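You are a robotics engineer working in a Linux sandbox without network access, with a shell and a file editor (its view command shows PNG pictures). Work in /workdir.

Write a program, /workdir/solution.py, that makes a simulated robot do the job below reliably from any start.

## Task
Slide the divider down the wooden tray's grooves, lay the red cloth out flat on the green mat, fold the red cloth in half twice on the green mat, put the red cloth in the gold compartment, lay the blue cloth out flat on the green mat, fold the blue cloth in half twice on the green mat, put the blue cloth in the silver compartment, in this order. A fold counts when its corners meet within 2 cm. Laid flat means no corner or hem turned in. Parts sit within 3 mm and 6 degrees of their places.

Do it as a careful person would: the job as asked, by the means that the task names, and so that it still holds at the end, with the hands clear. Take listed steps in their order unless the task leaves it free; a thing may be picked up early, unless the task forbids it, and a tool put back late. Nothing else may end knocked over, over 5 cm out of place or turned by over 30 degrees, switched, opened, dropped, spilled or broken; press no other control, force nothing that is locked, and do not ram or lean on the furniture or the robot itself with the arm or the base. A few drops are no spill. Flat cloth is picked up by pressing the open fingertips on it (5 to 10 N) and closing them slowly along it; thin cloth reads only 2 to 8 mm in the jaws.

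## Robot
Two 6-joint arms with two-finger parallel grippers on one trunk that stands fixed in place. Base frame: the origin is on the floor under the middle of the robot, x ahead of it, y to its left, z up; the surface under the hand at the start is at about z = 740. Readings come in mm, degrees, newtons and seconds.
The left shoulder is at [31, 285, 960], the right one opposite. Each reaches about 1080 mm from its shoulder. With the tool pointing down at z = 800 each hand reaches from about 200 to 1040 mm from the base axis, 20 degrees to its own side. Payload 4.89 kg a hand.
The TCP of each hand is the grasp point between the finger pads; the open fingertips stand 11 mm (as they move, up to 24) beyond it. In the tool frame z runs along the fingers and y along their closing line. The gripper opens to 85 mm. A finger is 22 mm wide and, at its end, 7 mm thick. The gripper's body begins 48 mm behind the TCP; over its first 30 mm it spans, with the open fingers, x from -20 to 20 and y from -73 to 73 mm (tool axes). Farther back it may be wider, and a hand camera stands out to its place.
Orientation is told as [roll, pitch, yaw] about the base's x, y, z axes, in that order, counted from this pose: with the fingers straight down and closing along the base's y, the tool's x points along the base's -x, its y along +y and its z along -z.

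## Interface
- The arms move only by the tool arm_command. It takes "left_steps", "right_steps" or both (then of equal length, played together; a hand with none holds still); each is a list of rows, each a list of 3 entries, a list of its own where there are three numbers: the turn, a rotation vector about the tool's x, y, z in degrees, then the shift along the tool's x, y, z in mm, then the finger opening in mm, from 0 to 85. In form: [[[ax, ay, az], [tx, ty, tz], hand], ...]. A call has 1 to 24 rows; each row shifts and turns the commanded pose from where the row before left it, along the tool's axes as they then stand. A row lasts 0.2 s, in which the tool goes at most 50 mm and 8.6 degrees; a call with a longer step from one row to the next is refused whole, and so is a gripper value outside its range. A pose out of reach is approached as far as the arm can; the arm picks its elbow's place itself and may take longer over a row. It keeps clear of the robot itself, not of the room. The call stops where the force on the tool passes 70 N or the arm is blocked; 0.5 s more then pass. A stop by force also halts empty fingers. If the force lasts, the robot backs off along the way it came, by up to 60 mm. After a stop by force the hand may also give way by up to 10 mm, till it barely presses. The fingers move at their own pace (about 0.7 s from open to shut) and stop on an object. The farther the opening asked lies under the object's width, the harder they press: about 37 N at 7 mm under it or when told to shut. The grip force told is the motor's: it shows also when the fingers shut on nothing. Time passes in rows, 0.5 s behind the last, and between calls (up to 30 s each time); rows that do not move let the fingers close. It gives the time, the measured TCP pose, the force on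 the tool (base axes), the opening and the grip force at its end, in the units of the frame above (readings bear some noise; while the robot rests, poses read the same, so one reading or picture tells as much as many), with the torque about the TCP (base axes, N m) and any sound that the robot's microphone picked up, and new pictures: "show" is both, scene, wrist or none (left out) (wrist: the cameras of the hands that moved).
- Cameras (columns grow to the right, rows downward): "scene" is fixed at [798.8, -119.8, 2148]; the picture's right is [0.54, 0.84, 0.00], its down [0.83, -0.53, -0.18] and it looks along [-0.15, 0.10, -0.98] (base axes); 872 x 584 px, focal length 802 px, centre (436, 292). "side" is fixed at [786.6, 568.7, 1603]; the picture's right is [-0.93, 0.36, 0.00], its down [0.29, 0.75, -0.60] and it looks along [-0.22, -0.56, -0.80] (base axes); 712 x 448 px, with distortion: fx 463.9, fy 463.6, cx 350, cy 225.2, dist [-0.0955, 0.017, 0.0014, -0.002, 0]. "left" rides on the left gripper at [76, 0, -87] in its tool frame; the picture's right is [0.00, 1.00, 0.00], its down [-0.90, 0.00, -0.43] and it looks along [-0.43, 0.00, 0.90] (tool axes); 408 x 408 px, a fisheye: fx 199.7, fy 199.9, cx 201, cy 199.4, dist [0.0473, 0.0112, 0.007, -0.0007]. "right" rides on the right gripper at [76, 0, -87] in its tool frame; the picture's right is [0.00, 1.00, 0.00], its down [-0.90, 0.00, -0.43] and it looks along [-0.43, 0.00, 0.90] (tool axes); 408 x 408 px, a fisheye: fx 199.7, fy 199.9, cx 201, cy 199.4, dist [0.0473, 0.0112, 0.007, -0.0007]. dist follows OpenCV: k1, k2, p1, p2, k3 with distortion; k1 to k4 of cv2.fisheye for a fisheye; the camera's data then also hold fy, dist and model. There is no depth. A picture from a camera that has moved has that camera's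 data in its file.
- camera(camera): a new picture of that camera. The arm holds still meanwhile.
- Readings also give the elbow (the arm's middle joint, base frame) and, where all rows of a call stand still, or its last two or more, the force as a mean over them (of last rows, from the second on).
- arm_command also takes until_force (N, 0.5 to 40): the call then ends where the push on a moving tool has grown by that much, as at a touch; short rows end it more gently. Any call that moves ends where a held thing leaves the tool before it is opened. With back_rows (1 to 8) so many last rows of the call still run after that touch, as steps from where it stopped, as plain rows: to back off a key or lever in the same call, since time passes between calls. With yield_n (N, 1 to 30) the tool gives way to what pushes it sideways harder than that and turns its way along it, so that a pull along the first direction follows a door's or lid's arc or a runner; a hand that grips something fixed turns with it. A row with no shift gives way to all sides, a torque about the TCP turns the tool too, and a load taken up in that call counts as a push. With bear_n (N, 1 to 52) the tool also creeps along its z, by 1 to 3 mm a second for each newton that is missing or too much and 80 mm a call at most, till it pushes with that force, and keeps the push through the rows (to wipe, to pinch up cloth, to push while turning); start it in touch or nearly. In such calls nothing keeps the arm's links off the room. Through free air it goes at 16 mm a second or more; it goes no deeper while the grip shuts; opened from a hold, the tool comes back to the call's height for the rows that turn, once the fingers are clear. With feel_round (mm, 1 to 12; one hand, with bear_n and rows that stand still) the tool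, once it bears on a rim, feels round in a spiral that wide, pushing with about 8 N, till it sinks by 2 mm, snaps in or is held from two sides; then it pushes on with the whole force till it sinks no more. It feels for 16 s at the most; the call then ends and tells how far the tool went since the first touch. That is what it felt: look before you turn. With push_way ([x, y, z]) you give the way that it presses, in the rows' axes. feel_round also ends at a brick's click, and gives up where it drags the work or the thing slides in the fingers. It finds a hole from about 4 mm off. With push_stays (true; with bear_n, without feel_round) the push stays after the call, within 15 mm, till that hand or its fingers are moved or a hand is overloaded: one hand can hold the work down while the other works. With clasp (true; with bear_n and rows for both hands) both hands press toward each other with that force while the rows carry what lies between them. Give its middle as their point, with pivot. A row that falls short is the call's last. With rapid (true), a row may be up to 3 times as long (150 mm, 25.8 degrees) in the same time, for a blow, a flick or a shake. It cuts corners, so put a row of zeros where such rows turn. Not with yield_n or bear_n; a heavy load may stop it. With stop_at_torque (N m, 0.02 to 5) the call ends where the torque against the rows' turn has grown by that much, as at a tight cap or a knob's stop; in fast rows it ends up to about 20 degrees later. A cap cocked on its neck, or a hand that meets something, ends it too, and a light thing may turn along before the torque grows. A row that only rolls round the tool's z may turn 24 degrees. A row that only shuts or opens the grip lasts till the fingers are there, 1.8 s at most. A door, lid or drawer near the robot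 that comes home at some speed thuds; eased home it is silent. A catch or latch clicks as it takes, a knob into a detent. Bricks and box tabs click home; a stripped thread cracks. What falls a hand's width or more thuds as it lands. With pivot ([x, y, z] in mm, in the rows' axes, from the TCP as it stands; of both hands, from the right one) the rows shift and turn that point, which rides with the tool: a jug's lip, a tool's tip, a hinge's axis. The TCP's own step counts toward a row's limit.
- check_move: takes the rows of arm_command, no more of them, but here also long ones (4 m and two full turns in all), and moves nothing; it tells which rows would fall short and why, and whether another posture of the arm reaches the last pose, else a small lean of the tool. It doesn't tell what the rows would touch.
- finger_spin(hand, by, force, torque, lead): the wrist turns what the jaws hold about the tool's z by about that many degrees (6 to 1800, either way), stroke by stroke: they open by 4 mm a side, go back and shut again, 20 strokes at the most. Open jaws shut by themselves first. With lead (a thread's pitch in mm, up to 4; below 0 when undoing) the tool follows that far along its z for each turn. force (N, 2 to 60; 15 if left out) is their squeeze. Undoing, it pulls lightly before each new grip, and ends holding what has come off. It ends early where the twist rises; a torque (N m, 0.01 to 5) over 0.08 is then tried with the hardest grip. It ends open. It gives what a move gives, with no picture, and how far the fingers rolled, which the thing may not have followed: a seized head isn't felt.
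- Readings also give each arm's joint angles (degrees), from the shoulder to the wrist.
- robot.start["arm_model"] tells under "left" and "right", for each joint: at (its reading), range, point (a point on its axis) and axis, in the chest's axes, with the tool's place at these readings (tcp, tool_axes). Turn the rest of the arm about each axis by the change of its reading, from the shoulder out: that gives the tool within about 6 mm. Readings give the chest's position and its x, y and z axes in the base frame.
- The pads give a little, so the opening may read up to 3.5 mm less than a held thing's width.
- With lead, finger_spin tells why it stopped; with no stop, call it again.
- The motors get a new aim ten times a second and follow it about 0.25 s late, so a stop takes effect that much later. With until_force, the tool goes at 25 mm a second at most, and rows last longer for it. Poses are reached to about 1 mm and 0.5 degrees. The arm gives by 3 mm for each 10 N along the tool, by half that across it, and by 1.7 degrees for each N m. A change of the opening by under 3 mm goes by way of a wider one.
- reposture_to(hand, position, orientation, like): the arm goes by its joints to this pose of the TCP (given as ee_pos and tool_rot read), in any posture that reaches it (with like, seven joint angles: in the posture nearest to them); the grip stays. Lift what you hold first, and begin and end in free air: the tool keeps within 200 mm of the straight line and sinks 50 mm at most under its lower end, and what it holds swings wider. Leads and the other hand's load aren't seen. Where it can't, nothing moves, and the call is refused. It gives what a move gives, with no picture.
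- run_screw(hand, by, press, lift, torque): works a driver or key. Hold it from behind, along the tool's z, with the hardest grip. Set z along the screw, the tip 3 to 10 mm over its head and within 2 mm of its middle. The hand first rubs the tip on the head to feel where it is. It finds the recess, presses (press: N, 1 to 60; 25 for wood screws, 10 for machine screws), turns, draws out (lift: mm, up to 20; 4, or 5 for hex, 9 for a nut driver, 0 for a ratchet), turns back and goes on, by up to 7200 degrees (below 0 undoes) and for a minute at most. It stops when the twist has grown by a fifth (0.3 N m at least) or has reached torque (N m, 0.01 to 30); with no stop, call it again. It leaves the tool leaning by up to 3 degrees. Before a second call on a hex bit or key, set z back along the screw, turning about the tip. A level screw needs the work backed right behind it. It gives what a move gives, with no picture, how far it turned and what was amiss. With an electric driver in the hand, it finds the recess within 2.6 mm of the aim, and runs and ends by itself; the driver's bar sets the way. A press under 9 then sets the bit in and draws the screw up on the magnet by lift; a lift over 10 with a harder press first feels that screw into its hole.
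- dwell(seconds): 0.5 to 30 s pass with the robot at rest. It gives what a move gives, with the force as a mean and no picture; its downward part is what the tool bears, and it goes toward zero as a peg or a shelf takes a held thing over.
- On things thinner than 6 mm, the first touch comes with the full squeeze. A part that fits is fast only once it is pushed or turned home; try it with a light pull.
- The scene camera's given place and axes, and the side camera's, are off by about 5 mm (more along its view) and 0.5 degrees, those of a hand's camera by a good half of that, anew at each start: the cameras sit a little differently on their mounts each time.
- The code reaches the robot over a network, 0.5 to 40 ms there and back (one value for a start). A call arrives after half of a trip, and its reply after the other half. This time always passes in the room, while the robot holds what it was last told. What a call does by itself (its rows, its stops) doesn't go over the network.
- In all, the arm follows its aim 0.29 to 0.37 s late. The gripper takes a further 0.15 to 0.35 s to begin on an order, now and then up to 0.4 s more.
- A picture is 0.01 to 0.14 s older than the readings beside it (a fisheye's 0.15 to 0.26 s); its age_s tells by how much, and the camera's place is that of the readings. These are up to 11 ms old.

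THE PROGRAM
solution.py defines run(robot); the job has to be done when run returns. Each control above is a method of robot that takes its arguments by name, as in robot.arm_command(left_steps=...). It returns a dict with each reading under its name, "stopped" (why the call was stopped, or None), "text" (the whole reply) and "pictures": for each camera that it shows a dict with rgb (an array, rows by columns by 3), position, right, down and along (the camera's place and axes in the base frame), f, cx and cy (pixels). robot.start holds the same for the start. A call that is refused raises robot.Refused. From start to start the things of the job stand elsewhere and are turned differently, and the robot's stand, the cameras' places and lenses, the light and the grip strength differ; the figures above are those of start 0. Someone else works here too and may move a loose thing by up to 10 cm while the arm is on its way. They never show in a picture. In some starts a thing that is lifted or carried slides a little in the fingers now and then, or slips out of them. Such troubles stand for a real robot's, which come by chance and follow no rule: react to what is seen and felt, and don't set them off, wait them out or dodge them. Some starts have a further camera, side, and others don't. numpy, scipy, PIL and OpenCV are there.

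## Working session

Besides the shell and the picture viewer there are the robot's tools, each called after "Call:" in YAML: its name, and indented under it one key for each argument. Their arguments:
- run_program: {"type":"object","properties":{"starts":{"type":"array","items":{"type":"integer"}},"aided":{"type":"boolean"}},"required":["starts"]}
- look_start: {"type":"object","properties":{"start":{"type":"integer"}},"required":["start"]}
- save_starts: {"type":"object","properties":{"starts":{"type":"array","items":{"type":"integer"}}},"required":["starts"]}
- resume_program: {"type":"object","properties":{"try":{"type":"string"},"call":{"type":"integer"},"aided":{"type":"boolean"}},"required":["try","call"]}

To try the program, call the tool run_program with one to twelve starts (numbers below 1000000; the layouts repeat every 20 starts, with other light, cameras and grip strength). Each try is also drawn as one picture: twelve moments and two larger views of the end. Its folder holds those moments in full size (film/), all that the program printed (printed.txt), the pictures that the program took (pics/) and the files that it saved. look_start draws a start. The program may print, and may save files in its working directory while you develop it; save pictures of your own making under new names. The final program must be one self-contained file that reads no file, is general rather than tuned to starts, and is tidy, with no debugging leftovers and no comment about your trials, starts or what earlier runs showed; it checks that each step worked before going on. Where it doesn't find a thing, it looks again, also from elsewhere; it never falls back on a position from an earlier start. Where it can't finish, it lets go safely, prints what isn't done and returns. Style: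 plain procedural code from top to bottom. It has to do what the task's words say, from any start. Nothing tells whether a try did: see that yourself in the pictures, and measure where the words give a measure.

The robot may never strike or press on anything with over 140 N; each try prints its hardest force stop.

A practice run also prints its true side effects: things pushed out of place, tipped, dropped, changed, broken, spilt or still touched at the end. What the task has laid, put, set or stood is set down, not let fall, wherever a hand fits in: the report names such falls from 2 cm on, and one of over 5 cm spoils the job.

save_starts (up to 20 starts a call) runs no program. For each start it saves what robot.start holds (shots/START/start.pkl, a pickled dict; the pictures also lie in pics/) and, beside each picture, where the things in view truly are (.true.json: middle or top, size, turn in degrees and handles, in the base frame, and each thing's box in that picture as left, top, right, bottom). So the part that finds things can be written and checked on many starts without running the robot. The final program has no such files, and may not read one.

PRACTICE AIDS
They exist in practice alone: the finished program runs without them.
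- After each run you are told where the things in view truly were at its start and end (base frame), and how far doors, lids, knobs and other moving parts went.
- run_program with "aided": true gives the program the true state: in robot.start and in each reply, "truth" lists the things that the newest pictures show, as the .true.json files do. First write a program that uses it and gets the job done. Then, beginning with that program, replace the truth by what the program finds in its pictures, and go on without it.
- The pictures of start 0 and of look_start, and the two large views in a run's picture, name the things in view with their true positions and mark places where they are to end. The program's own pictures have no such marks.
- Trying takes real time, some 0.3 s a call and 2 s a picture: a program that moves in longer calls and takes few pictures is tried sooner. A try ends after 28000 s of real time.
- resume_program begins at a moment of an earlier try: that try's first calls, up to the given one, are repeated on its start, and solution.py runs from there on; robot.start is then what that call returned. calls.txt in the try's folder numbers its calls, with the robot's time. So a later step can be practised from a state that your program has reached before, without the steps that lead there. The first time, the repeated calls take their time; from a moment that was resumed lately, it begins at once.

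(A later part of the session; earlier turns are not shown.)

```bash
cd /workdir && cat dev/cloth1.py && cat dev/e7.py && nproc && free -g
```

```text
L = 250.0
MAT = np.array([614.0, 15.0])
PARK = {'left': [520, 420, 1000], 'right': [520, -400, 1000]}
HOME = {'left': -90.0, 'right': 90.0}

def perp(v):
    return np.array([-v[1], v[0]])

def at(xy, z):
    return np.array([xy[0], xy[1], z], float)

def colour_map(im, colour):
    im = cv2.GaussianBlur(im.astype(np.float32), (0, 0), 0.8)
    r, g, b = im[..., 0], im[..., 1], im[..., 2]
    s = r + g + b + 25
    if colour == 'red':
        return (r - np.maximum(g, b)) / s > 0.13
    return ((b - g) / s > 0.035) & ((b - r) / s > 0.11)

def outline(pic, colour, centre, half=280, z=743.0):
    im = top_view(pic, centre, half, z)
    m = cv2.morphologyEx(colour_map(im, colour).astype(np.uint8), cv2.MORPH_OPEN, np.ones((2, 2), np.uint8))
    cs = [c for c in cv2.findContours(m, cv2.RETR_EXTERNAL, cv2.CHAIN_APPROX_NONE)[0] if cv2.contourArea(c) > 3000]
    if not cs:
        return None, im
    c = min(cs, key=lambda c: np.linalg.norm(c[:, 0].mean(0) - half))
    p = c[:, 0, ::-1].astype(float) - half + np.asarray(centre)[:2]
    if area(p) < 0:
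        p = p[::-1]
    from scipy.ndimage import gaussian_filter1d
    p = gaussian_filter1d(p, 1.2, axis=0, mode='wrap')
    q = np.vstack([p, p[:1]])
    s = np.r_[0, np.cumsum(np.linalg.norm(np.diff(q, axis=0), axis=1))]
    t = np.arange(0, s[-1], 1.0)
    return np.c_[np.interp(t, s, q[:, 0]), np.interp(t, s, q[:, 1])], im

def area(p):
    return 0.5 * np.sum(p[:, 0] * np.roll(p[:, 1], -1) - p[:, 1] * np.roll(p[:, 0], -1))

def fit_line(p):
    m = p.mean(0)
    d = np.linalg.svd(p - m, full_matrices=False)[2][0]
    if d @ (p[-1] - p[0]) < 0:
        d = -d
    return m, d, np.abs((p - m) @ perp(d)).max()

def meet(a, b):
    t = np.linalg.solve(np.c_[a[1], -b[1]], b[0] - a[0])
    return a[0] + t[0] * a[1]

def find_corners(p):
    n = len(p)
    a, b = p - np.roll(p, 12, 0), np.roll(p, -12, 0) - p
    turn = np.degrees(np.arctan2(a[:, 0] * b[:, 1] - a[:, 1] * b[:, 0], (a * b).sum(1)))
    out = []
    for i in range(n):
        if turn[i] < 40 or turn[i] < turn[np.arange(i - 10, i + 11) % n].max():
            continue
        la, lb = fit_line(p[np.arange(i - 26, i - 3) % n]), fit_line(p[np.arange(i + 4, i + 27) % n])
        inner = 180 - wrap(ang(lb[1]) - ang(la[1]))
        tip = meet(la, lb) if 35 < inner < 145 else p[i]
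        blunt = np.linalg.norm(tip - p[i])
        if blunt > 5:
            tip = p[i]
        runs = []
        for sgn in (-1, 1):
            k = 12
            while k < min(300, n // 2):
                seg = p[(i + sgn * np.arange(3, k + 4)) % n]
                if np.abs((seg - seg[0]) @ perp(unit(seg[-1] - seg[0]))).max() > 2.5 + 0.025 * k:
                    break
                k += 4
            seg = p[(i + sgn * np.arange(3, k)) % n]
            d = unit(seg[-1] - seg[0])
            j = np.argmax((seg - seg[0]) @ d - 3 * np.abs((seg - seg[0]) @ perp(unit(seg[max(5, len(seg) - 25)] - seg[0]))))
            runs.append((i + sgn * (3 + j)) % n)
        out.append(dict(i=i, tip=tip, angle=inner, blunt=blunt, rough=la[2] + lb[2], into=unit(lb[1] - la[1]), ends=runs,
                        legs=[np.linalg.norm(p[j] - tip) for j in runs], dirs=[-la[1], lb[1]]))
    for c in out:
        c['cost'] = abs(c['angle'] - 90) / 12 + max(0, c['blunt'] - 2.0) / 1.5 + max(0, c['rough'] - 1.2) / 1.0 - min(min(c['legs']), 100) / 50
    return out

def look(h, xy, colour, z=935, other=True, tag=''):
    o = HANDS[h == 'left']
    w = {h: [([xy[0] + 70, xy[1], z], rot(0), 85)]}
    if other:
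        w[o] = [(PARK[o], rot(HOME[o] / 2), 85)]
    r = move(**w, rest=2)
    pic = snap(h)
    p, im = outline(pic, colour, xy)
    cs = find_corners(p) if p is not None else []
    S['n'] = S.get('n', 0) + 1
    pickle.dump(dict(pic=pic, xy=xy, colour=colour, truth=truth(colour + ' cloth') if 'truth' in S else None), open('v%02d.pkl' % S['n'], 'wb'))
    im = im[:, :, ::-1].copy()
    for c in cs:
        q = tuple(int(v) for v in (c['tip'] - xy + 280)[::-1])
        cv2.circle(im, q, 5, (0, 255, 255), 1)
        cv2.putText(im, '%.0f/%.1f' % (c['angle'], c['cost']), (q[0] - 20, q[1] - 8), 0, 0.4, (255, 255, 255), 1)
    cv2.putText(im, tag, (90, 30), 0, 0.6, (0, 255, 255), 1)
    cv2.imwrite('v%02d.png' % S['n'], im)
    log('LOOK', S['n'], tag, 'area', area(p) if p is not None else None, [(np.round(c['tip']).tolist(), round(c['angle']), round(c['cost'], 1), np.round(c['legs']).tolist()) for c in cs])
    if 'truth' in S and truth(colour + ' cloth'):
        log('TRUTH', truth(colour + ' cloth')['corners'], truth(colour + ' cloth')['top_z'])
    return p, cs

TIP = 25.0
Z = 741.0
G = 28.0

def heading(a):
    return np.array([np.cos(np.radians(a)), np.sin(np.radians(a))])

def spin(v, a):
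    return Rot.from_rotvec(np.radians(a) * at(v, 0)).as_matrix()

def yawed(a):
    return Rot.from_euler('z', a, degrees=True).as_matrix()

def tip_pose(xy, z, R, g):
    return (at(xy, Z + z) - R[:, 2] * TIP, R, g)

def tip_of(h):
    p, R = pose(h)
    return (p + R[:, 2] * TIP)[:2]

def pinch(spots, g, force=7, n=5):
    move(**{h: [tip_pose(xy - R[:2, 2] * 60, 110, R, g)] for h, (xy, R) in spots.items()})
    move(**{h: [tip_pose(xy, 45, R, g), tip_pose(xy, 12, R, g), tip_pose(xy, 4, R, g)] for h, (xy, R) in spots.items()})
    move(**{h: [(None, None, g)] * 2 for h in spots}, bear_n=force)
    r = move(**{h: [(None, None, x) for x in list(np.linspace(g, 0, n + 1)[1:]) + [0]] for h in spots}, bear_n=force)
    ok = all(r[h + '_opening'] > 0.8 for h in spots)
    log('PINCH', [r[h + '_opening'] for h in spots])
    if not ok:
        move(**{h: [(None, None, g), (pose(h)[0] + [0, 0, 90], None, g)] for h in spots})
    return ok

def unpinch(outward, g, force=3):
    move(**{h: [(None, None, None)] * 2 for h in outward}, bear_n=force)
    move(**{h: [(pose(h)[0] + at(d * x / 2, 0), None, x) for x in np.linspace(0, g, 7)[1:]] for h, d in outward.items()}, bear_n=force, rest=1)
    move(**{h: [(pose(h)[0] + [0, 0, 15], None, None), (pose(h)[0] + [0, 0, 90], None, None)] for h in outward})

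def hang_one(h, c, side):
    u = c['into']
    xy = c['tip'] + u * 24
    yaw = wrap(ang(u) + 90, 180, HOME[h] / 3)
    o = HANDS[h == 'left']
    move(**{h: [(at(xy, 900), rot(yaw), G)], o: [(PARK[o], rot(HOME[o] / 2), 85)]})
    if not pinch({h: (xy, rot(yaw))}, G + 4):
        return
    d = unit([1, side])
    turn = wrap(ang(-d) - ang(u))
    if abs(yaw + turn - HOME[h] / 3) > 150:
        turn -= 180 * np.sign(turn)
    start, end = MAT - d * 205, MAT + d * 175
    w = [(at(xy, 900), None, 0)] + [(at(xy + (start - xy) * f, min(1135, 900 + 500 * f)), rot(yaw + turn * f), 0) for f in (0.5, 1)]
    move(**{h: w})
    p = pose(h)[0]
    move(**{h: [(p + [0, 0, 40], None, 0), (p - [0, 0, 30], None, 0)] * 2 + [(p, None, 0)]}, step=150, rapid=True)
    move(**{h: [(at(start + d * 40, 1085), None, 0), (at(end - d * 30, 790), None, 0), (at(end, 771), None, 0)]}, step=40)
    unpinch({h: d}, G + 10)

def order(a, b):
    return (a, b) if a[1] > b[1] else (b, a)

def lean_for(gap):
    return float(np.clip((135 - gap) / 4, 0, 18))

def pair_frames(a, b):
    e = unit(a - b)
    lean = lean_for(np.linalg.norm(a - b))
    delta = ang(e) - 90
    return {h: spin(perp(e), lean * s) @ rot(HOME[h] + delta) for h, s in zip(HANDS, (1, -1))}, delta

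def carry(stations, R0s, delta):
    """stations: middle, tip height, heading of the pair, span, tilt"""
    w = {h: [] for h in HANDS}
    for c, z, d, span, tilt in stations:
        e = heading(90 + d)
        for h, s in zip(HANDS, (1, -1)):
            w[h].append(tip_pose(c + s * e * span / 2, z, spin(e, tilt) @ yawed(d - delta) @ R0s[h], None))
    return w

def lay_pair(a, b, n, full, mode):
    a, b = order(a, b)
    e = unit(a - b)
    bite = S['bite']
    if not full:
        mode = 'perp'
    spots, out = {}, {}
    for h, p, s in zip(HANDS, (a, b), (1, -1)):
        u = {'perp': n, 'para': -s * e, 'diag': unit(n - s * e)}[mode]
        xy = p + {'perp': n * (bite + G / 2) - s * e * 14, 'para': n * 14 - s * e * (bite + G / 2), 'diag': u * (bite + 5 + G / 2)}[mode]
        spots[h], out[h] = xy, -u
    Rs, delta = pair_frames(spots['left'], spots['right'])
    for h in HANDS:
        extra = wrap(ang(out[h]) - ang(n), 180)
        if mode == 'para':
            extra = -HOME[h]
        Rs[h] = yawed(extra) @ Rs[h]
    if not pinch({h: (spots[h], Rs[h]) for h in HANDS}, G):
        return
    mid = (spots['left'] + spots['right']) / 2
    gap = np.linalg.norm(spots['left'] - spots['right']) - {'perp': 1, 'para': G, 'diag': G * 0.7}[mode]
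    d = -(yawed(-delta) @ at(n, 0))[:2]
    reach = {'perp': bite + G, 'para': 14, 'diag': 0.7 * (bite + 5 + G)}[mode]
    end = MAT + d * (L / 2 - reach)
    hang = L - reach
    start = end - d * (hang + 85)
    top = hang + (25 if full else 75)
    st = [(mid, 40, delta, gap, 0), (mid, 110, delta, gap, 0)] + [(mid + (start - mid) * f, 110 + (top - 110) * min(1, 2 * f), delta * (1 - f), gap, 0) for f in (0.5, 1)]
    move(**carry(st, Rs, delta), rest=2)
    span = gap
    if not full or np.linalg.norm(a - b) < L - 4:
        move(**carry([(start, top, 0, gap + 40, 0)], Rs, delta), until_force=3)
        span = np.linalg.norm(tip_of('left') - tip_of('right')) - 4
    log('span', span, 'gap', gap, mode)
    move(**carry([(start, hang + 18, 0, span, 0), (start + d * 45, hang - 5, 0, span, 0), (end - d * 35, 22, 0, span, 0), (end, 4, 0, span, 0)], Rs, delta), step=35)
    unpinch({h: (yawed(-delta) @ at(out[h], 0))[:2] for h in HANDS}, G + 12, S['press'])

def is_flat(p, cs):
    good = [c for c in cs if abs(c['angle'] - 90) < 20]
    return len(good) == 4 and area(p) > 0.955 * L * L

def choose_pair(p, cs):
    best = None
    n = len(p)
    for c in cs:
        if c['cost'] > 1.5:
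            continue
        for k in (0, 1):
            options = [(p[c['ends'][k]], c['legs'][k], None)]
            options += [(m['tip'], ((m['i'] - c['i']) * (2 * k - 1)) % n, m) for m in cs if m is not c and m['cost'] < 2.5]
            for q, along, m in options:
                chord = np.linalg.norm(q - c['tip'])
                if chord < 100 or chord > 1.05 * L or along > 1.2 * L:
                    continue
                e = unit(q - c['tip'])
                if e @ c['dirs'][k] < 0.8 or (m and -e @ m['dirs'][1 - k] < 0.8):
                    continue
                full = m is not None and chord > 0.85 * L
                delta = abs(wrap(ang(e) - 90, 180))
                if delta > 70 and chord < 200:
                    continue
                score = chord / 60 - c['cost'] + 3 * full - max(0, delta - 60) / 30 + (0.5 - m['cost'] if m else 0)
                if best is None or score > best[0]:
                    best = (score, c['tip'], q if m else q - e * 6, perp(e) * (1 if k else -1), full)
    return best

def flatten(colour, xy, mode):
    p, cs = look('right', xy, colour, z=880, tag='pile')
    hang_one('right', min(cs, key=lambda c: c['cost']), -1)
    for it in range(6):
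        p, cs = look('right', MAT, colour, tag='it%d' % it)
        if p is None:
            p, cs = look('right', xy, colour, z=880, tag='pile')
            hang_one('right', sorted(cs, key=lambda c: c['cost'])[1], -1)
            continue
        if is_flat(p, cs):
            return p, cs
        best = choose_pair(p, cs)
        log('BEST', best)
        if best:
            lay_pair(*best[1:], mode)
        else:
            c = min(cs, key=lambda c: c['cost'] - np.linalg.norm(c['tip'] - p.mean(0)) / 60)
            h = HANDS[int(c['tip'][1] < MAT[1])]
            hang_one(h, c, 1 if h == 'left' else -1)
    return None, None

def fold_middle(a, b, half, turn_to, sense, g, force, tilt):
    a, b = order(a, b)
    e = unit(a - b)
    a, b = a - e * 14, b + e * 14
    Rs, delta = pair_frames(a, b)
    if not pinch({'left': (a, Rs['left']), 'right': (b, Rs['right'])}, g, force):
        return
    film(HANDS, 'pinched')
    mid, gap = (a + b) / 2, np.linalg.norm(a - b) - 1
    d = heading(turn_to) * sense
    hang = half - g / 2
    end = MAT + d * (half / 2 - g / 2)
    start = end - d * (hang + 65)
    top = hang + 20
    st = [(mid, 40, delta, gap, 0), (mid, top, delta, gap, 0)] + [(mid + (start - mid) * f, top, delta + (turn_to - delta) * f, gap, 0) for f in (0.5, 1)]
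    move(**carry(st, Rs, delta), rest=1, step=35)
    film(HANDS, 'hung')
    t = tilt * sense
    move(**carry([(start + d * 35, hang - 3, turn_to, gap, t * 0.2), (end - d * 30, 25, turn_to, gap, t * 0.9), (end, 11, turn_to, gap, t)], Rs, delta), step=25, rest=1)
    film(HANDS, 'laid')
    move(**{h: [(None, None, 14), (None, None, 14), (pose(h)[0] + at(d * 22, 8), None, 14), (pose(h)[0] + at(d * 45, 40), None, 14), (pose(h)[0] + at(d * 45, 110), None, 14)] for h in HANDS})

def box(p):
    (cx, cy), (w, h), a = cv2.minAreaRect(p.astype(np.float32))
    return np.array([cx, cy]), [(heading(a), w), (heading(a + 90), h)]

def stow(p, spine, goal, bite, g, force):
    c, axes = box(p)
    u, w = max([(s * v, w) for v, w in axes for s in (1, -1)], key=lambda x: x[0] @ spine)
    xy = c + u * (w / 2 - bite - g / 2)
    yaw = wrap(ang(u) + 90, 180, -45)
    move(left=[(at(xy, 900), rot(yaw), g)], right=[(PARK['right'], rot(45), 85)])
    if not pinch({'left': (xy, rot(yaw))}, g, force):
        return
    film(['left'], 'pinched')
    aim = wrap(yaw, 90, 0)
    turn = -aim
    d = (yawed(turn) @ at(u, 0))[:2]
    R = rot(yaw + turn)
    hang = w - bite - g
    end = goal + d * (w / 2 - bite - g)
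    start = goal - d * 65
    move(left=[tip_pose(xy - u * 20, 40, rot(yaw), 0), tip_pose(xy - u * 60, hang + 20, rot(yaw), 0), tip_pose(xy - u * 60, hang + 70, rot(yaw), 0), tip_pose(start, hang + 70, R, 0)], step=35, rest=2)
    film(['left'], 'hung')
    move(left=[tip_pose(start, hang + 20, R, 0), tip_pose(start + d * 15, hang + 2, R, 0), tip_pose(end - d * 12, 25, R, 0), tip_pose(end, 10, R, 0)], step=20)
    unpinch({'left': d}, g + 4)

def film(hands, tag):
    for h in hands:
        pic = snap(h)
        im = cv2.resize(pic['rgb'][170:280, 141:261, ::-1], None, fx=2, fy=2, interpolation=cv2.INTER_CUBIC)
        im = (255 * (im / 255.0) ** 0.7).astype(np.uint8)
        cv2.putText(im, '%s %.1f' % (tag, S['last'][h + '_opening']), (2, 12), 0, 0.45, (0, 255, 255), 1)
        S.setdefault('film' + h, []).append(im)
    rows = []
    for h in HANDS:
        f = S.get('film' + h, [])
        f = f + [np.zeros((220, 240, 3), np.uint8)] * (-len(f) % S.get('cols', 6))
        rows += [np.hstack(f[i:i + S.get('cols', 6)]) for i in range(0, len(f), S.get('cols', 6))]
    cv2.imwrite('close.png', np.vstack(rows))

def four(cs):
    tips = sorted([c['tip'] for c in sorted(cs, key=lambda c: c['cost'])[:4]], key=lambda t: t[0])
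    return sorted(tips[:2], key=lambda t: -t[1]), sorted(tips[2:], key=lambda t: -t[1])
def run(robot):
    begin(robot)
    k = which(robot)
    colour = 'red' if k % 2 == 0 else 'blue'
    mode = ['perp', 'para', 'diag'][k % 3]
    S['bite'] = 7 if k < 6 else 10
    S['press'] = 3 if k < 6 else 5
    tilt = [40, 25, 50][(k // 2) % 3]
    g2, f2 = [(28, 7), (36, 10)][(k // 2) % 2]
    bite = [7, -3, 7][k % 3]
    log('VARIANT', colour, mode, tilt, g2, f2, bite)
    try:
        p, cs = flatten(colour, np.array(truth(colour + ' cloth')['centre'][:2]), mode)
        if p is not None:
            near, far = four(cs)
            fold_middle((near[0] + far[0]) / 2, (near[1] + far[1]) / 2, L / 2, 55, 1, 28, 7, tilt)
            p, cs = look('right', MAT, colour, tag='fold1', z=900)
            c, axes = box(p)
            u, w = min(axes, key=lambda a: a[1])
            log('BOX', axes[0][1], axes[1][1])
            fold_middle(c + u * w / 2, c - u * w / 2, L / 2, 0, 1, g2, f2, tilt)
            p, cs = look('right', MAT, colour, tag='fold2', z=860)
            c, axes = box(p)
            log('BOX', axes[0][1], axes[1][1])
            goal = np.array([527.0 if colour == 'red' else 701.0, 330])
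            stow(p, np.array([1.0, 0]), goal, bite, g2, f2)
            p, cs = look('left', goal, colour, tag='stowed', z=880)
    except Exception:
        import traceback
        log(traceback.format_exc())
2
               total        used        free      shared  buff/cache   available
Mem:               3           0           3           0           0           3
Swap:              0           0           0
```

View /workdir/runs/008_start6/close.png

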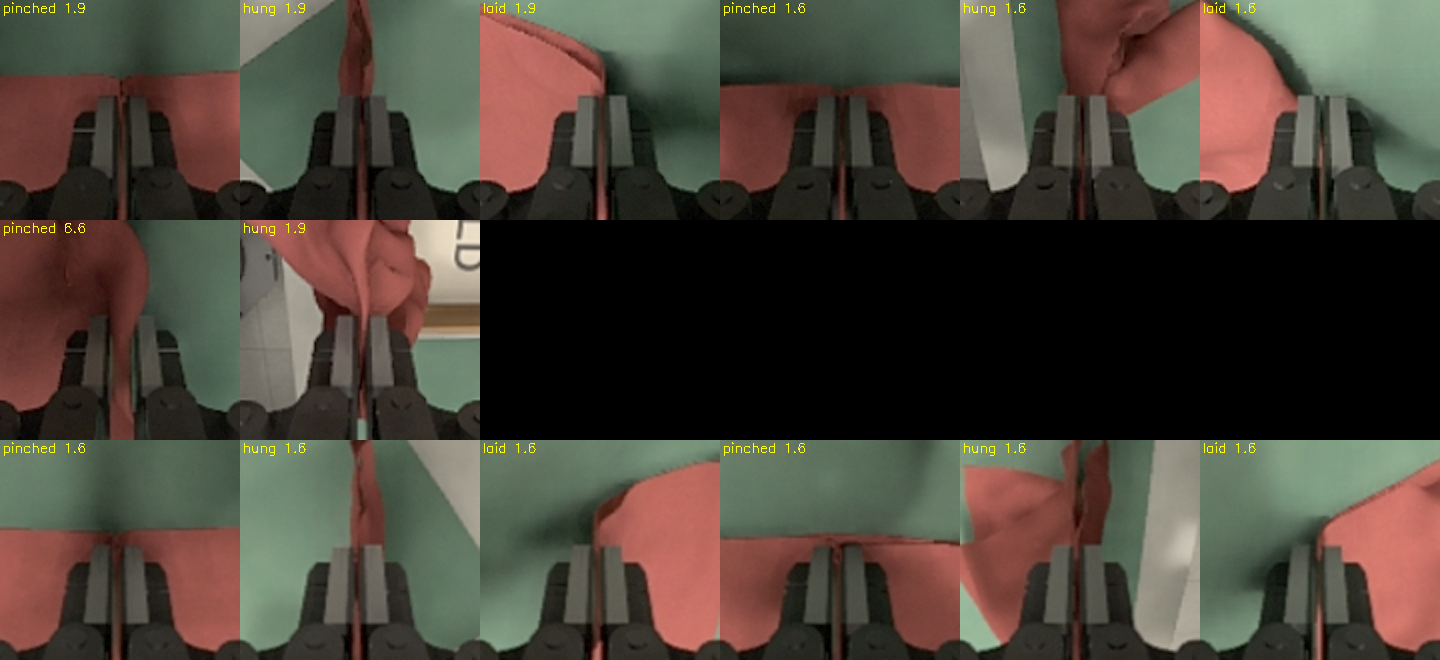

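```bash
cd /workdir && ls runs/008_start6 runs/008_start6/film && cut -c1-260 runs/008_start6/log.txt | tail -60
```

```text
runs/008_start6:
calls.txt
close.png
film
film.png
log.txt
pics
printed.txt
solution.py
v01.pkl
v01.png
v02.pkl
v02.png
v03.pkl
v03.png
v04.pkl
v04.png
v05.pkl
v05.png
v06.pkl
v06.png
v07.pkl
v07.png
v08.pkl
v08.png

runs/008_start6/film:
00_0s.png
01_17s.png
02_39s.png
03_57s.png
04_71s.png
05_86s.png
06_104s.png
07_118s.png
08_142s.png
09_161s.png
10_191s.png
11_202s.png
  94.2 move 11 real 3 | l e[1, 0, 2] p[510.6, 136.9, 877.8] r[0, 0, -93] f[0, 0, 0] o28.0 g0 | r e[0, 0, 1] p[498.1, -91.5, 877.0] r[0, 0, 87] f[0, -2, 0] o28.4 g0
  95.7 move 4 real 2 | l e[1, 0, 1] p[510.9, 137.0, 771.0] r[0, 0, -92] f[0, 0, 0] o28.0 g0 | r e[0, -1, 1] p[497.9, -91.6, 770.7] r[0, 0, 87] f[0, 0, 1] o28.4 g0
  96.7 move 2 real 3 | l e[1, 0, -3] p[511.1, 136.8, 766.7] r[0, 0, -92] f[0, 0, 0] o28.0 g0 | r e[0, 0, -4] p[497.9, -91.4, 766.5] r[0, 0, 87] f[0, 0, 1] o28.4 g0
 100.6 move 6 real 13 | l e[0, 0, 0] p[511.6, 136.7, 766.6] r[0, 0, -93] f[0, 0, 7] o1.7 g43 | r e[0, 0, 0] p[497.8, -90.9, 766.8] r[0, 0, 87] f[0, 0, 7] o2.0 g43
 100.6 PINCH [1.7, 2.0]
 104.1 move 14 real 12 | l e[0, 1, -3] p[823.9, 129.3, 999.9] r[0, 0, -90] f[0, 0, 0] o1.7 g43 | r e[0, -1, -2] p[823.9, -99.3, 1001.0] r[0, 0, 90] f[1, 0, 0] o2.0 g43
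 104.1 RESYNC left
 104.1 span 227.2 gap 227.2 perp
 107.5 move 14 real 23 | l e[-1, 0, -1] p[526.0, 129.0, 769.4] r[0, 0, -90] f[0, 0, 1] o1.7 g43 | r e[0, -1, -3] p[527.3, -99.8, 767.1] r[0, 0, 90] f[1, 0, 0] o1.7 g42
 108.6 move 2 real 5 | l e[-1, 0, -3] p[526.2, 128.9, 766.9] r[0, 0, -90] f[0, 0, 1] o1.7 g43 | r e[0, -1, -3] p[527.5, -99.7, 766.7] r[0, 0, 90] f[-1, 0, 5] o1.7 g43
 110.7 move 7 real 8 | l e[0, 1, -1] p[506.4, 129.7, 766.3] r[0, 0, -90] f[0, 0, 0] o39.6 g0 | r e[0, 0, -1] p[507.9, -99.7, 765.3] r[0, 0, 90] f[1, 1, 2] o40.0 g0
 111.9 move 3 real 3 | l e[0, -1, 0] p[506.3, 128.7, 856.3] r[0, 0, -90] f[0, 1, 0] o39.6 g0 | r e[0, 0, -1] p[507.4, -99.2, 854.4] r[0, 0, 90] f[0, 0, 0] o40.0 g0
 115.2 move 13 real 3 | l e[-2, -2, 1] p[518.3, 418.4, 1000.9] r[0, 0, -45] f[0, 1, 0] o85.3 g0 | r e[-1, 0, -2] p[682.9, 14.5, 933.0] r[0, 0, 0] f[0, 0, 0] o85.3 g0
 115.2 LOOK 5 it3 area 62812.8 [([478.0, -110.0], 94, np.float64(-1.7), [184.0, 255.0]), ([735.0, -114.0], 106, np.float64(-0.6), [255.0, 251.0]), ([743.0, 139.0], 92, np.float64(-1.8), [252.0, 252.0]), ([488.0, 135.0], 98, np.float64(-0.6), [62.0, 73.0])]
 115.2 TRUTH [[487.0, 135.0, 743.0], [479.0, -109.0, 746.0], [734.0, -115.0, 742.0], [741.0, 138.0, 742.0]] 760.0
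 118.4 move 11 real 3 | l e[0, -1, -1] p[614.8, 122.4, 875.2] r[0, 0, -92] f[0, 0, 1] o27.6 g0 | r e[-1, -1, -2] p[606.2, -98.5, 874.5] r[0, 0, 88] f[-1, 0, 0] o28.4 g0
 119.9 move 4 real 3 | l e[1, 0, 0] p[616.1, 123.3, 769.7] r[0, 0, -92] f[0, -1, -1] o27.6 g0 | r e[-1, -1, -2] p[606.7, -98.4, 767.9] r[0, 0, 88] f[-1, 0, 0] o28.4 g0
 120.9 move 2 real 4 | l e[1, 0, -4] p[616.1, 123.6, 766.4] r[0, 0, -92] f[0, 0, 2] o27.6 g0 | r e[-1, 0, -4] p[606.8, -98.1, 766.3] r[0, 0, 88] f[-1, 0, 5] o28.4 g1
 134.0 move 6 real 42 | l e[0, 0, 0] p[616.0, 123.5, 766.8] r[0, 0, -92] f[-1, 0, 7] o1.9 g22 | r e[0, 0, 0] p[606.7, -98.2, 766.7] r[0, 0, 88] f[-1, 0, 7] o1.6 g42
 134.0 PINCH [1.9, 1.6]
 137.8 move 14 real 13 | l e[0, -1, -4] p[450.4, -27.4, 892.8] r[0, 0, -35] f[0, 0, 0] o1.9 g22 | r e[-1, -1, -3] p[630.6, -153.2, 893.9] r[0, 0, 145] f[0, 0, 0] o1.6 g43
 140.5 move 12 real 13 | l e[-10, -13, 4] p[551.1, 118.0, 774.8] r[-38, 0, -35] f[0, 1, 0] o1.9 g22 | r e[-18, -23, 10] p[723.5, -18.5, 781.4] r[36, 0, 145] f[0, 1, 0] o1.6 g43 EXTRA right hand out of reach, approached as far as the arm can: row 10 (row 10: jo
 140.5 RESYNC left
 140.5 RESYNC right
 142.4 move 6 real 6 | l e[-13, -18, -102] p[564.1, 136.6, 782.9] r[-38, 0, -35] f[1, 0, 0] o14.1 g0 | r e[-25, -36, -109] p[724.1, -18.1, 782.1] r[36, 0, 145] f[0, 0, -1] o13.8 g0 EXTRA right hand out of reach, approached as far as the arm can: row 3 (row 3: 
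 142.4 RESYNC left
 142.4 RESYNC right
 147.1 move 20 real 8 | l e[1, -1, 0] p[521.3, 418.9, 1000.5] r[0, 0, -45] f[0, 1, 0] o85.0 g0 | r e[-1, -1, 0] p[683.4, 14.1, 900.1] r[0, 0, 0] f[0, 0, 0] o85.2 g0
 147.1 LOOK 6 fold1 area 33477.3 [([472.0, 17.0], 131, np.float64(2.9), [26.0, 246.0]), ([670.0, -131.0], 99, np.float64(-1.3), [247.0, 125.0]), ([743.0, -27.0], 97, np.float64(-1.5), [124.0, 256.0]), ([536.0, 127.0], 92, np.float64(-1.8), [256.0, 109.0]), ([4
 147.1 TRUTH [[459.0, 26.0, 742.0], [668.0, -127.0, 748.0], [740.0, -26.0, 742.0], [537.0, 127.0, 743.0]] 752.0
 147.1 BOX 131.0 265.5
 149.9 move 10 real 2 | l e[-1, -1, -1] p[640.7, 47.2, 875.2] r[-1, -8, -127] f[1, 1, 0] o36.3 g0 | r e[0, -1, 1] p[565.8, -54.2, 876.9] r[0, -8, 54] f[0, 1, 0] o35.9 g0
 151.4 move 4 real 3 | l e[-1, -1, -1] p[635.5, 40.2, 768.7] r[0, -8, -127] f[0, 0, 0] o36.3 g0 | r e[0, -1, 0] p[570.5, -47.5, 769.9] r[0, -8, 54] f[0, 0, 1] o35.9 g0
 152.4 move 2 real 4 | l e[0, -1, -3] p[636.0, 39.9, 766.4] r[0, -8, -127] f[1, 1, 7] o36.8 g1 | r e[1, 0, -3] p[571.3, -46.5, 767.1] r[0, -8, 54] f[-1, -1, 5] o35.9 g1
 160.7 move 6 real 32 | l e[0, 0, 1] p[636.3, 39.9, 767.5] r[0, -8, -127] f[0, -1, 10] o1.6 g28 | r e[0, 0, 1] p[571.5, -46.1, 767.9] r[0, -8, 53] f[1, 0, 10] o1.6 g43
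 160.7 PINCH [1.6, 1.6]
 163.9 move 12 real 16 | l e[-1, 0, -3] p[485.6, 69.2, 889.5] r[0, -8, -90] f[1, -2, 0] o1.6 g29 | r e[1, -1, -3] p[487.1, -40.3, 889.5] r[0, -8, 90] f[0, 3, 0] o1.6 g43
 166.8 move 11 real 14 | l e[-2, -1, -6] p[672.7, 68.7, 765.2] r[-41, -6, -85] f[-1, -1, 0] o1.6 g28 | r e[-1, 0, -4] p[673.3, -39.9, 766.8] r[41, -6, 85] f[0, 0, 1] o1.6 g43
 169.2 move 6 real 6 | l e[-1, 0, -4] p[718.4, 69.2, 876.9] r[-40, -6, -85] f[0, 0, 0] o13.7 g0 | r e[0, -1, -5] p[719.4, -40.1, 875.7] r[41, -6, 85] f[0, 0, 0] o13.5 g0
 172.7 move 14 real 4 | l e[0, 1, -3] p[519.6, 421.4, 997.1] r[0, 0, -45] f[-1, 0, 0] o84.5 g0 | r e[0, -1, -4] p[683.9, 14.1, 855.7] r[0, 0, 0] f[0, 0, 0] o84.9 g0
 172.7 RESYNC left
 172.7 RESYNC right
 172.7 LOOK 7 fold2 area 21805.7 [([521.0, 43.0], 106, np.float64(4.5), [60.0, 19.0]), ([532.0, 1.0], 134, np.float64(6.1), [12.0, 22.0]), ([546.0, -48.0], 106, np.float64(1.6), [43.0, 125.0]), ([673.0, -49.0], 90, np.float64(-2.0), [121.0, 105.0]), ([548.0, 1
 172.7 TRUTH [[490.0, 93.0, 743.0], [544.0, -45.0, 742.0], [672.0, -48.0, 743.0], [546.0, 125.0, 744.0]] 782.0
 172.7 BOX 151.1 211.2
 175.7 move 10 real 3 | l e[1, -2, 1] p[642.7, 51.6, 900.7] r[0, 0, -68] f[0, -1, 1] o36.1 g0 | r e[-2, 1, -1] p[517.6, -399.0, 999.2] r[0, 0, 45] f[1, -1, 0] o84.9 g0
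 176.5 move 1 real 1 | l e[1, -2, 0] p[643.0, 51.5, 876.5] r[0, 0, -68] f[0, 1, 0] o36.1 g0
 178.0 move 4 real 3 | l e[2, -2, 2] p[643.4, 51.3, 771.9] r[0, 0, -68] f[1, 0, 0] o36.1 g0
 179.0 move 2 real 3 | l e[2, -2, -4] p[643.7, 51.3, 766.2] r[0, 0, -68] f[0, 0, 3] o36.3 g1
 186.7 move 6 real 21 | l e[0, -1, 1] p[643.5, 50.4, 767.3] r[0, 0, -68] f[-1, -1, 10] o6.6 g6
 186.7 PINCH [6.6]
 191.2 move 19 real 18 | l e[0, 2, -5] p[461.6, 332.0, 938.7] r[0, 0, -90] f[0, 1, 0] o1.9 g43
 191.2 RESYNC left
 194.4 move 12 real 17 | l e[1, 0, 1] p[560.2, 330.1, 776.9] r[0, 0, -90] f[-1, -1, 4] o2.4 g43
 195.5 move 2 real 3 | l e[1, 0, 1] p[560.1, 330.1, 777.0] r[0, 0, -90] f[-1, 0, 4] o2.4 g43
 197.5 move 7 real 7 | l e[-1, 1, -2] p[578.9, 330.7, 774.8] r[0, 0, -90] f[1, 0, 0] o40.2 g0
 198.8 move 3 real 3 | l e[1, -1, -1] p[579.8, 329.9, 863.8] r[0, 0, -90] f[0, -1, 0] o40.2 g0
 202.1 move 13 real 3 | l e[0, -1, 0] p[596.9, 328.9, 879.7] r[0, 0, 0] f[0, 0, 0] o85.2 g0 | r e[-2, 1, -1] p[517.5, -399.2, 999.1] r[0, 0, 45] f[0, 0, 0] o84.9 g0
 202.1 LOOK 8 stowed area 21892.5 [([426.0, 234.0], 38, np.float64(7.3), [14.0, 193.0]), ([620.0, 237.0], 29, np.float64(8.0), [190.0, 8.0]), ([608.0, 249.0], 116, np.float64(15.2), [11.0, 7.0]), ([614.0, 320.0], 107, np.float64(6.1), [11.0, 17.0]), ([611.0, 4
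 202.1 TRUTH [[470.0, 448.0, 766.0], [486.0, 255.0, 747.0], [572.0, 249.0, 755.0], [568.0, 378.0, 767.0]] 792.0
```

View /workdir/start0/pics/000_scene.png

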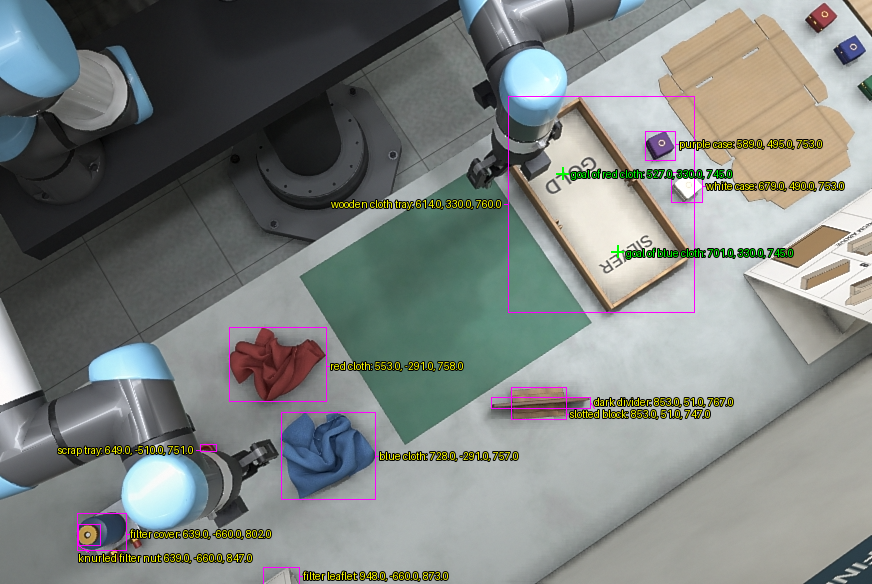

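```bash
cd /workdir && cat vm.py mont.py && python3 - <<'E'
import cv2,numpy as np,glob
fs=['runs/008_start0/v04.png','runs/008_start0/v05.png','runs/008_start0/v06.png','runs/008_start0/v07.png','runs/008_start6/v02.png','runs/008_start6/v03.png','runs/008_start6/v04.png','runs/008_start6/v05.png','runs/008_start6/v06.png','runs/008_start7/v04.png','runs/008_start7/v05.png','runs/008_start7/v06.png']
ims=[cv2.imread(f)[90:470,90:470] for f in fs]
cv2.imwrite('pics/a.png',np.vstack([np.hstack(ims[i:i+4]) for i in range(0,12,4)]))
E
```

```text
import sys,glob,cv2,numpy as np
# vm.py run size [first] : one row of top views per start
run,size=sys.argv[1],int(sys.argv[2]); lo=int(sys.argv[3]) if len(sys.argv)>3 else 0; hi=int(sys.argv[4]) if len(sys.argv)>4 else 99
rows=[]
for d in sorted(glob.glob(f'runs/{run}'),key=lambda d:int(d.split('start')[1].split('_')[0])):
    ims=[cv2.resize(cv2.imread(f)[50:-50,50:-50],(size,size),interpolation=cv2.INTER_AREA) for f in sorted(glob.glob(d+'/v*.png'))[lo:hi]]
    if ims:
        cv2.putText(ims[0],d.split('start')[1],(2,size-6),0,0.6,(0,255,255),2); rows.append(np.hstack(ims))
W=max(r.shape[1] for r in rows)
cv2.imwrite('pics/a.png',np.vstack([cv2.copyMakeBorder(r,0,0,0,W-r.shape[1],0) for r in rows]))
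import sys,cv2,numpy as np,glob,os
# usage: mont.py out cols size files...
out,cols,size=sys.argv[1],int(sys.argv[2]),int(sys.argv[3])
ims=[]
for f in sys.argv[4:]:
    im=cv2.imread(f); h,w=im.shape[:2]; s=size/max(h,w)
    im=cv2.resize(im,None,fx=s,fy=s,interpolation=cv2.INTER_CUBIC if s>1 else cv2.INTER_AREA)
    cv2.putText(im,os.path.basename(f)[:-4],(4,14),0,0.5,(0,255,255),1)
    ims.append(im)
H=max(i.shape[0] for i in ims);W=max(i.shape[1] for i in ims)
ims=[cv2.copyMakeBorder(i,0,H-i.shape[0],0,W-i.shape[1],0) for i in ims]
while len(ims)%cols: ims.append(ims[0]*0)
cv2.imwrite(out,np.vstack([np.hstack(ims[i:i+cols]) for i in range(0,len(ims),cols)]))
```

View /workdir/pics/a.png

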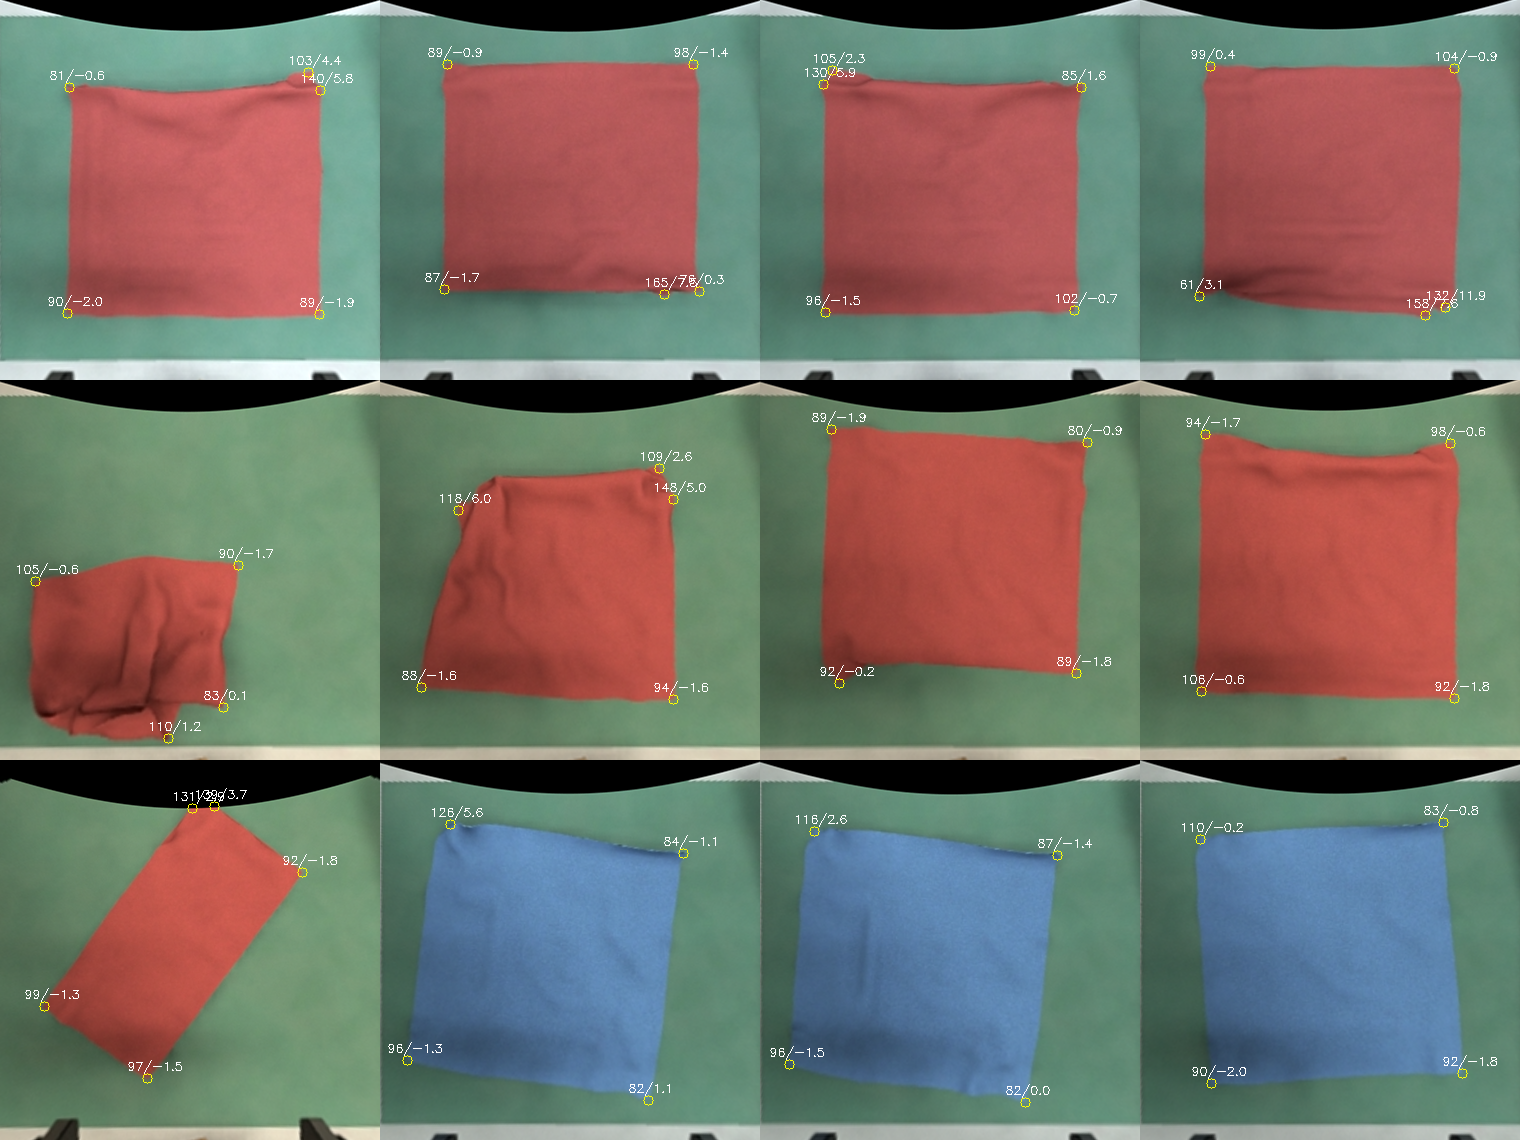

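```bash
cd /workdir && grep -h -E "PINCH|BEST|LOOK|span|left the|stopp" runs/008_start3/log.txt | cut -c1-230 | head -24; python3 - <<'E'
import cv2,numpy as np,glob
fs=['runs/008_start0/v01.png','runs/008_start0/v02.png','runs/008_start0/v03.png','runs/008_start4/v02.png','runs/008_start4/v03.png','runs/008_start3/v01.png','runs/008_start3/v02.png','runs/008_start3/v03.png','runs/008_start5/v02.png','runs/008_start7/v02.png']
ims=[cv2.resize(cv2.imread(f)[70:490,70:490],(320,320),interpolation=cv2.INTER_AREA) for f in fs]
cv2.imwrite('pics/a.png',np.vstack([np.hstack(ims[i:i+5]) for i in range(0,10,5)]))
E
python3 - <<'E'
import pickle
s=pickle.load(open('/workdir/shots/0/start.pkl','rb'))
for h in ('left','right'):
    m=s['arm_model'][h]
    print(m if h=='right' else '')
E
```

```text
   2.4 LOOK 1 pile area 15224.1 [([661.0, -348.0], 137, np.float64(6.1), [50.0, 14.0]), ([687.0, -367.0], 129, np.float64(6.4), [34.0, 17.0]), ([771.0, -374.0], 93, np.float64(-0.6), [47.0, 97.0]), ([774.0, -226.0], 119, np.float6
  11.2 PINCH [1.5]
  27.2 LOOK 2 it0 area 33607.1 [([557.0, -127.0], 90, np.float64(-1.9), [113.0, 170.0]), ([765.0, -38.0], 135, np.float64(2.9), [41.0, 79.0]), ([645.0, 88.0], 133, np.float64(6.0), [54.0, 15.0]), ([592.0, 88.0], 93, np.float64(-0.
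  27.2 BEST (np.float64(9.551486692008037), array([ 557.16114238, -126.5692558 ]), array([592.36656926,  88.27047808]), array([ 0.98683808, -0.1617115 ]), np.True_)
  35.6 PINCH [0.0, 1.5]
  40.9 LOOK 3 it1 area 32202.5 [([731.0, -137.0], 128, np.float64(5.0), [17.0, 29.0]), ([760.0, -39.0], 129, np.float64(2.5), [42.0, 39.0]), ([642.0, 91.0], 126, np.float64(6.9), [59.0, 10.0]), ([597.0, 91.0], 94, np.float64(-0.4)
  40.9 BEST (np.float64(9.52682307874508), array([ 560.41159706, -126.29158554]), array([596.61237995,  90.88282678]), array([ 0.98639021, -0.16442129]), np.True_)
  51.9 PINCH [0.1, 1.9]
  57.2 LOOK 4 it2 area 31929.7 [([562.0, -129.0], 92, np.float64(-1.5), [109.0, 158.0]), ([730.0, -137.0], 123, np.float64(4.1), [16.0, 26.0]), ([758.0, -39.0], 128, np.float64(2.3), [44.0, 49.0]), ([640.0, 91.0], 131, np.float64(
  57.2 BEST (np.float64(9.17449636192311), array([ 561.88895518, -128.67783091]), array([597.28063309,  92.31685352]), array([ 0.98741795, -0.15813221]), np.True_)
  67.5 PINCH [0.3, 1.8]
  72.6 LOOK 5 it3 area 31774.3 [([732.0, -135.0], 122, np.float64(3.2), [23.0, 27.0]), ([757.0, -37.0], 128, np.float64(2.3), [48.0, 42.0]), ([638.0, 93.0], 139, np.float64(9.6), [56.0, 10.0]), ([599.0, 94.0], 92, np.float64(-0.4)
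  72.6 BEST (np.float64(7.82458101980159), array([599.39953609,  93.96994464]), array([ 562.0487348 , -129.63666873]), array([ 0.98633447, -0.16475534]), np.True_)
  88.4 PINCH [0.4, 1.7]
  93.7 LOOK 6 it4 area 31846.4 [([562.0, -131.0], 90, np.float64(1.4), [111.0, 23.0]), ([731.0, -134.0], 124, np.float64(3.1), [153.0, 33.0]), ([754.0, -37.0], 131, np.float64(2.6), [45.0, 38.0]), ([636.0, 94.0], 138, np.float64(8
  93.7 BEST (np.float64(6.253435497321776), array([593.03557374,  96.23518786]), array([ 562.21937721, -130.52766366]), array([ 0.99089208, -0.13465841]), np.True_)
 103.3 PINCH [0.0, 2.1]
 108.6 LOOK 7 it5 area 31241.6 [([562.0, -131.0], 84, np.float64(3.6), [33.0, 21.0]), ([582.0, -135.0], 126, np.float64(10.4), [18.0, 16.0]), ([729.0, -133.0], 124, np.float64(2.0), [138.0, 37.0]), ([751.0, -38.0], 128, np.float64
 108.6 BEST (np.float64(2.935159922020291), array([595.65422313,  98.23131859]), array([562.4478675 , -41.72645974]), array([ 0.97298907, -0.2308512 ]), False)
 119.6 PINCH [0.6, 1.5]

{'at': [-8.86, 19.74, 0.0, 81.48, 101.22, 90.0, -8.86], 'range': [[-170.0, 170.0], [-95.0, 112.0], [0.0, 0.0], [2.0, 164.0], [-66.0, 273.0], [-170.0, 170.0], [-175.0, 175.0]], 'point': [[60.0, -420.0, 0.0], [81.3, -283.6, 0.0], [81.3, -283.6, 0.0], [202.9, -435.2, 400.0], [582.8, -494.4, 323.7], [602.4, -368.9, 323.7], [701.2, -384.3, 223.7]], 'axis': [[0.0, 0.0, 1.0], [0.154, 0.9881, 0.0], [0.0, 0.0, 0.0], [0.154, 0.9881, 0.0], [-0.154, -0.9881, 0.0], [-0.9881, 0.154, 0.0], [0.0, 0.0, -1.0]], 'slides': [False, False, False, False, False, False, False], 'tcp': [701.2, -384.3, 81.7], 'tool_axes': [[-1.0, 0.0, 0.0], [0.0, 1.0, 0.0], [0.0, 0.0, -1.0]]}
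```

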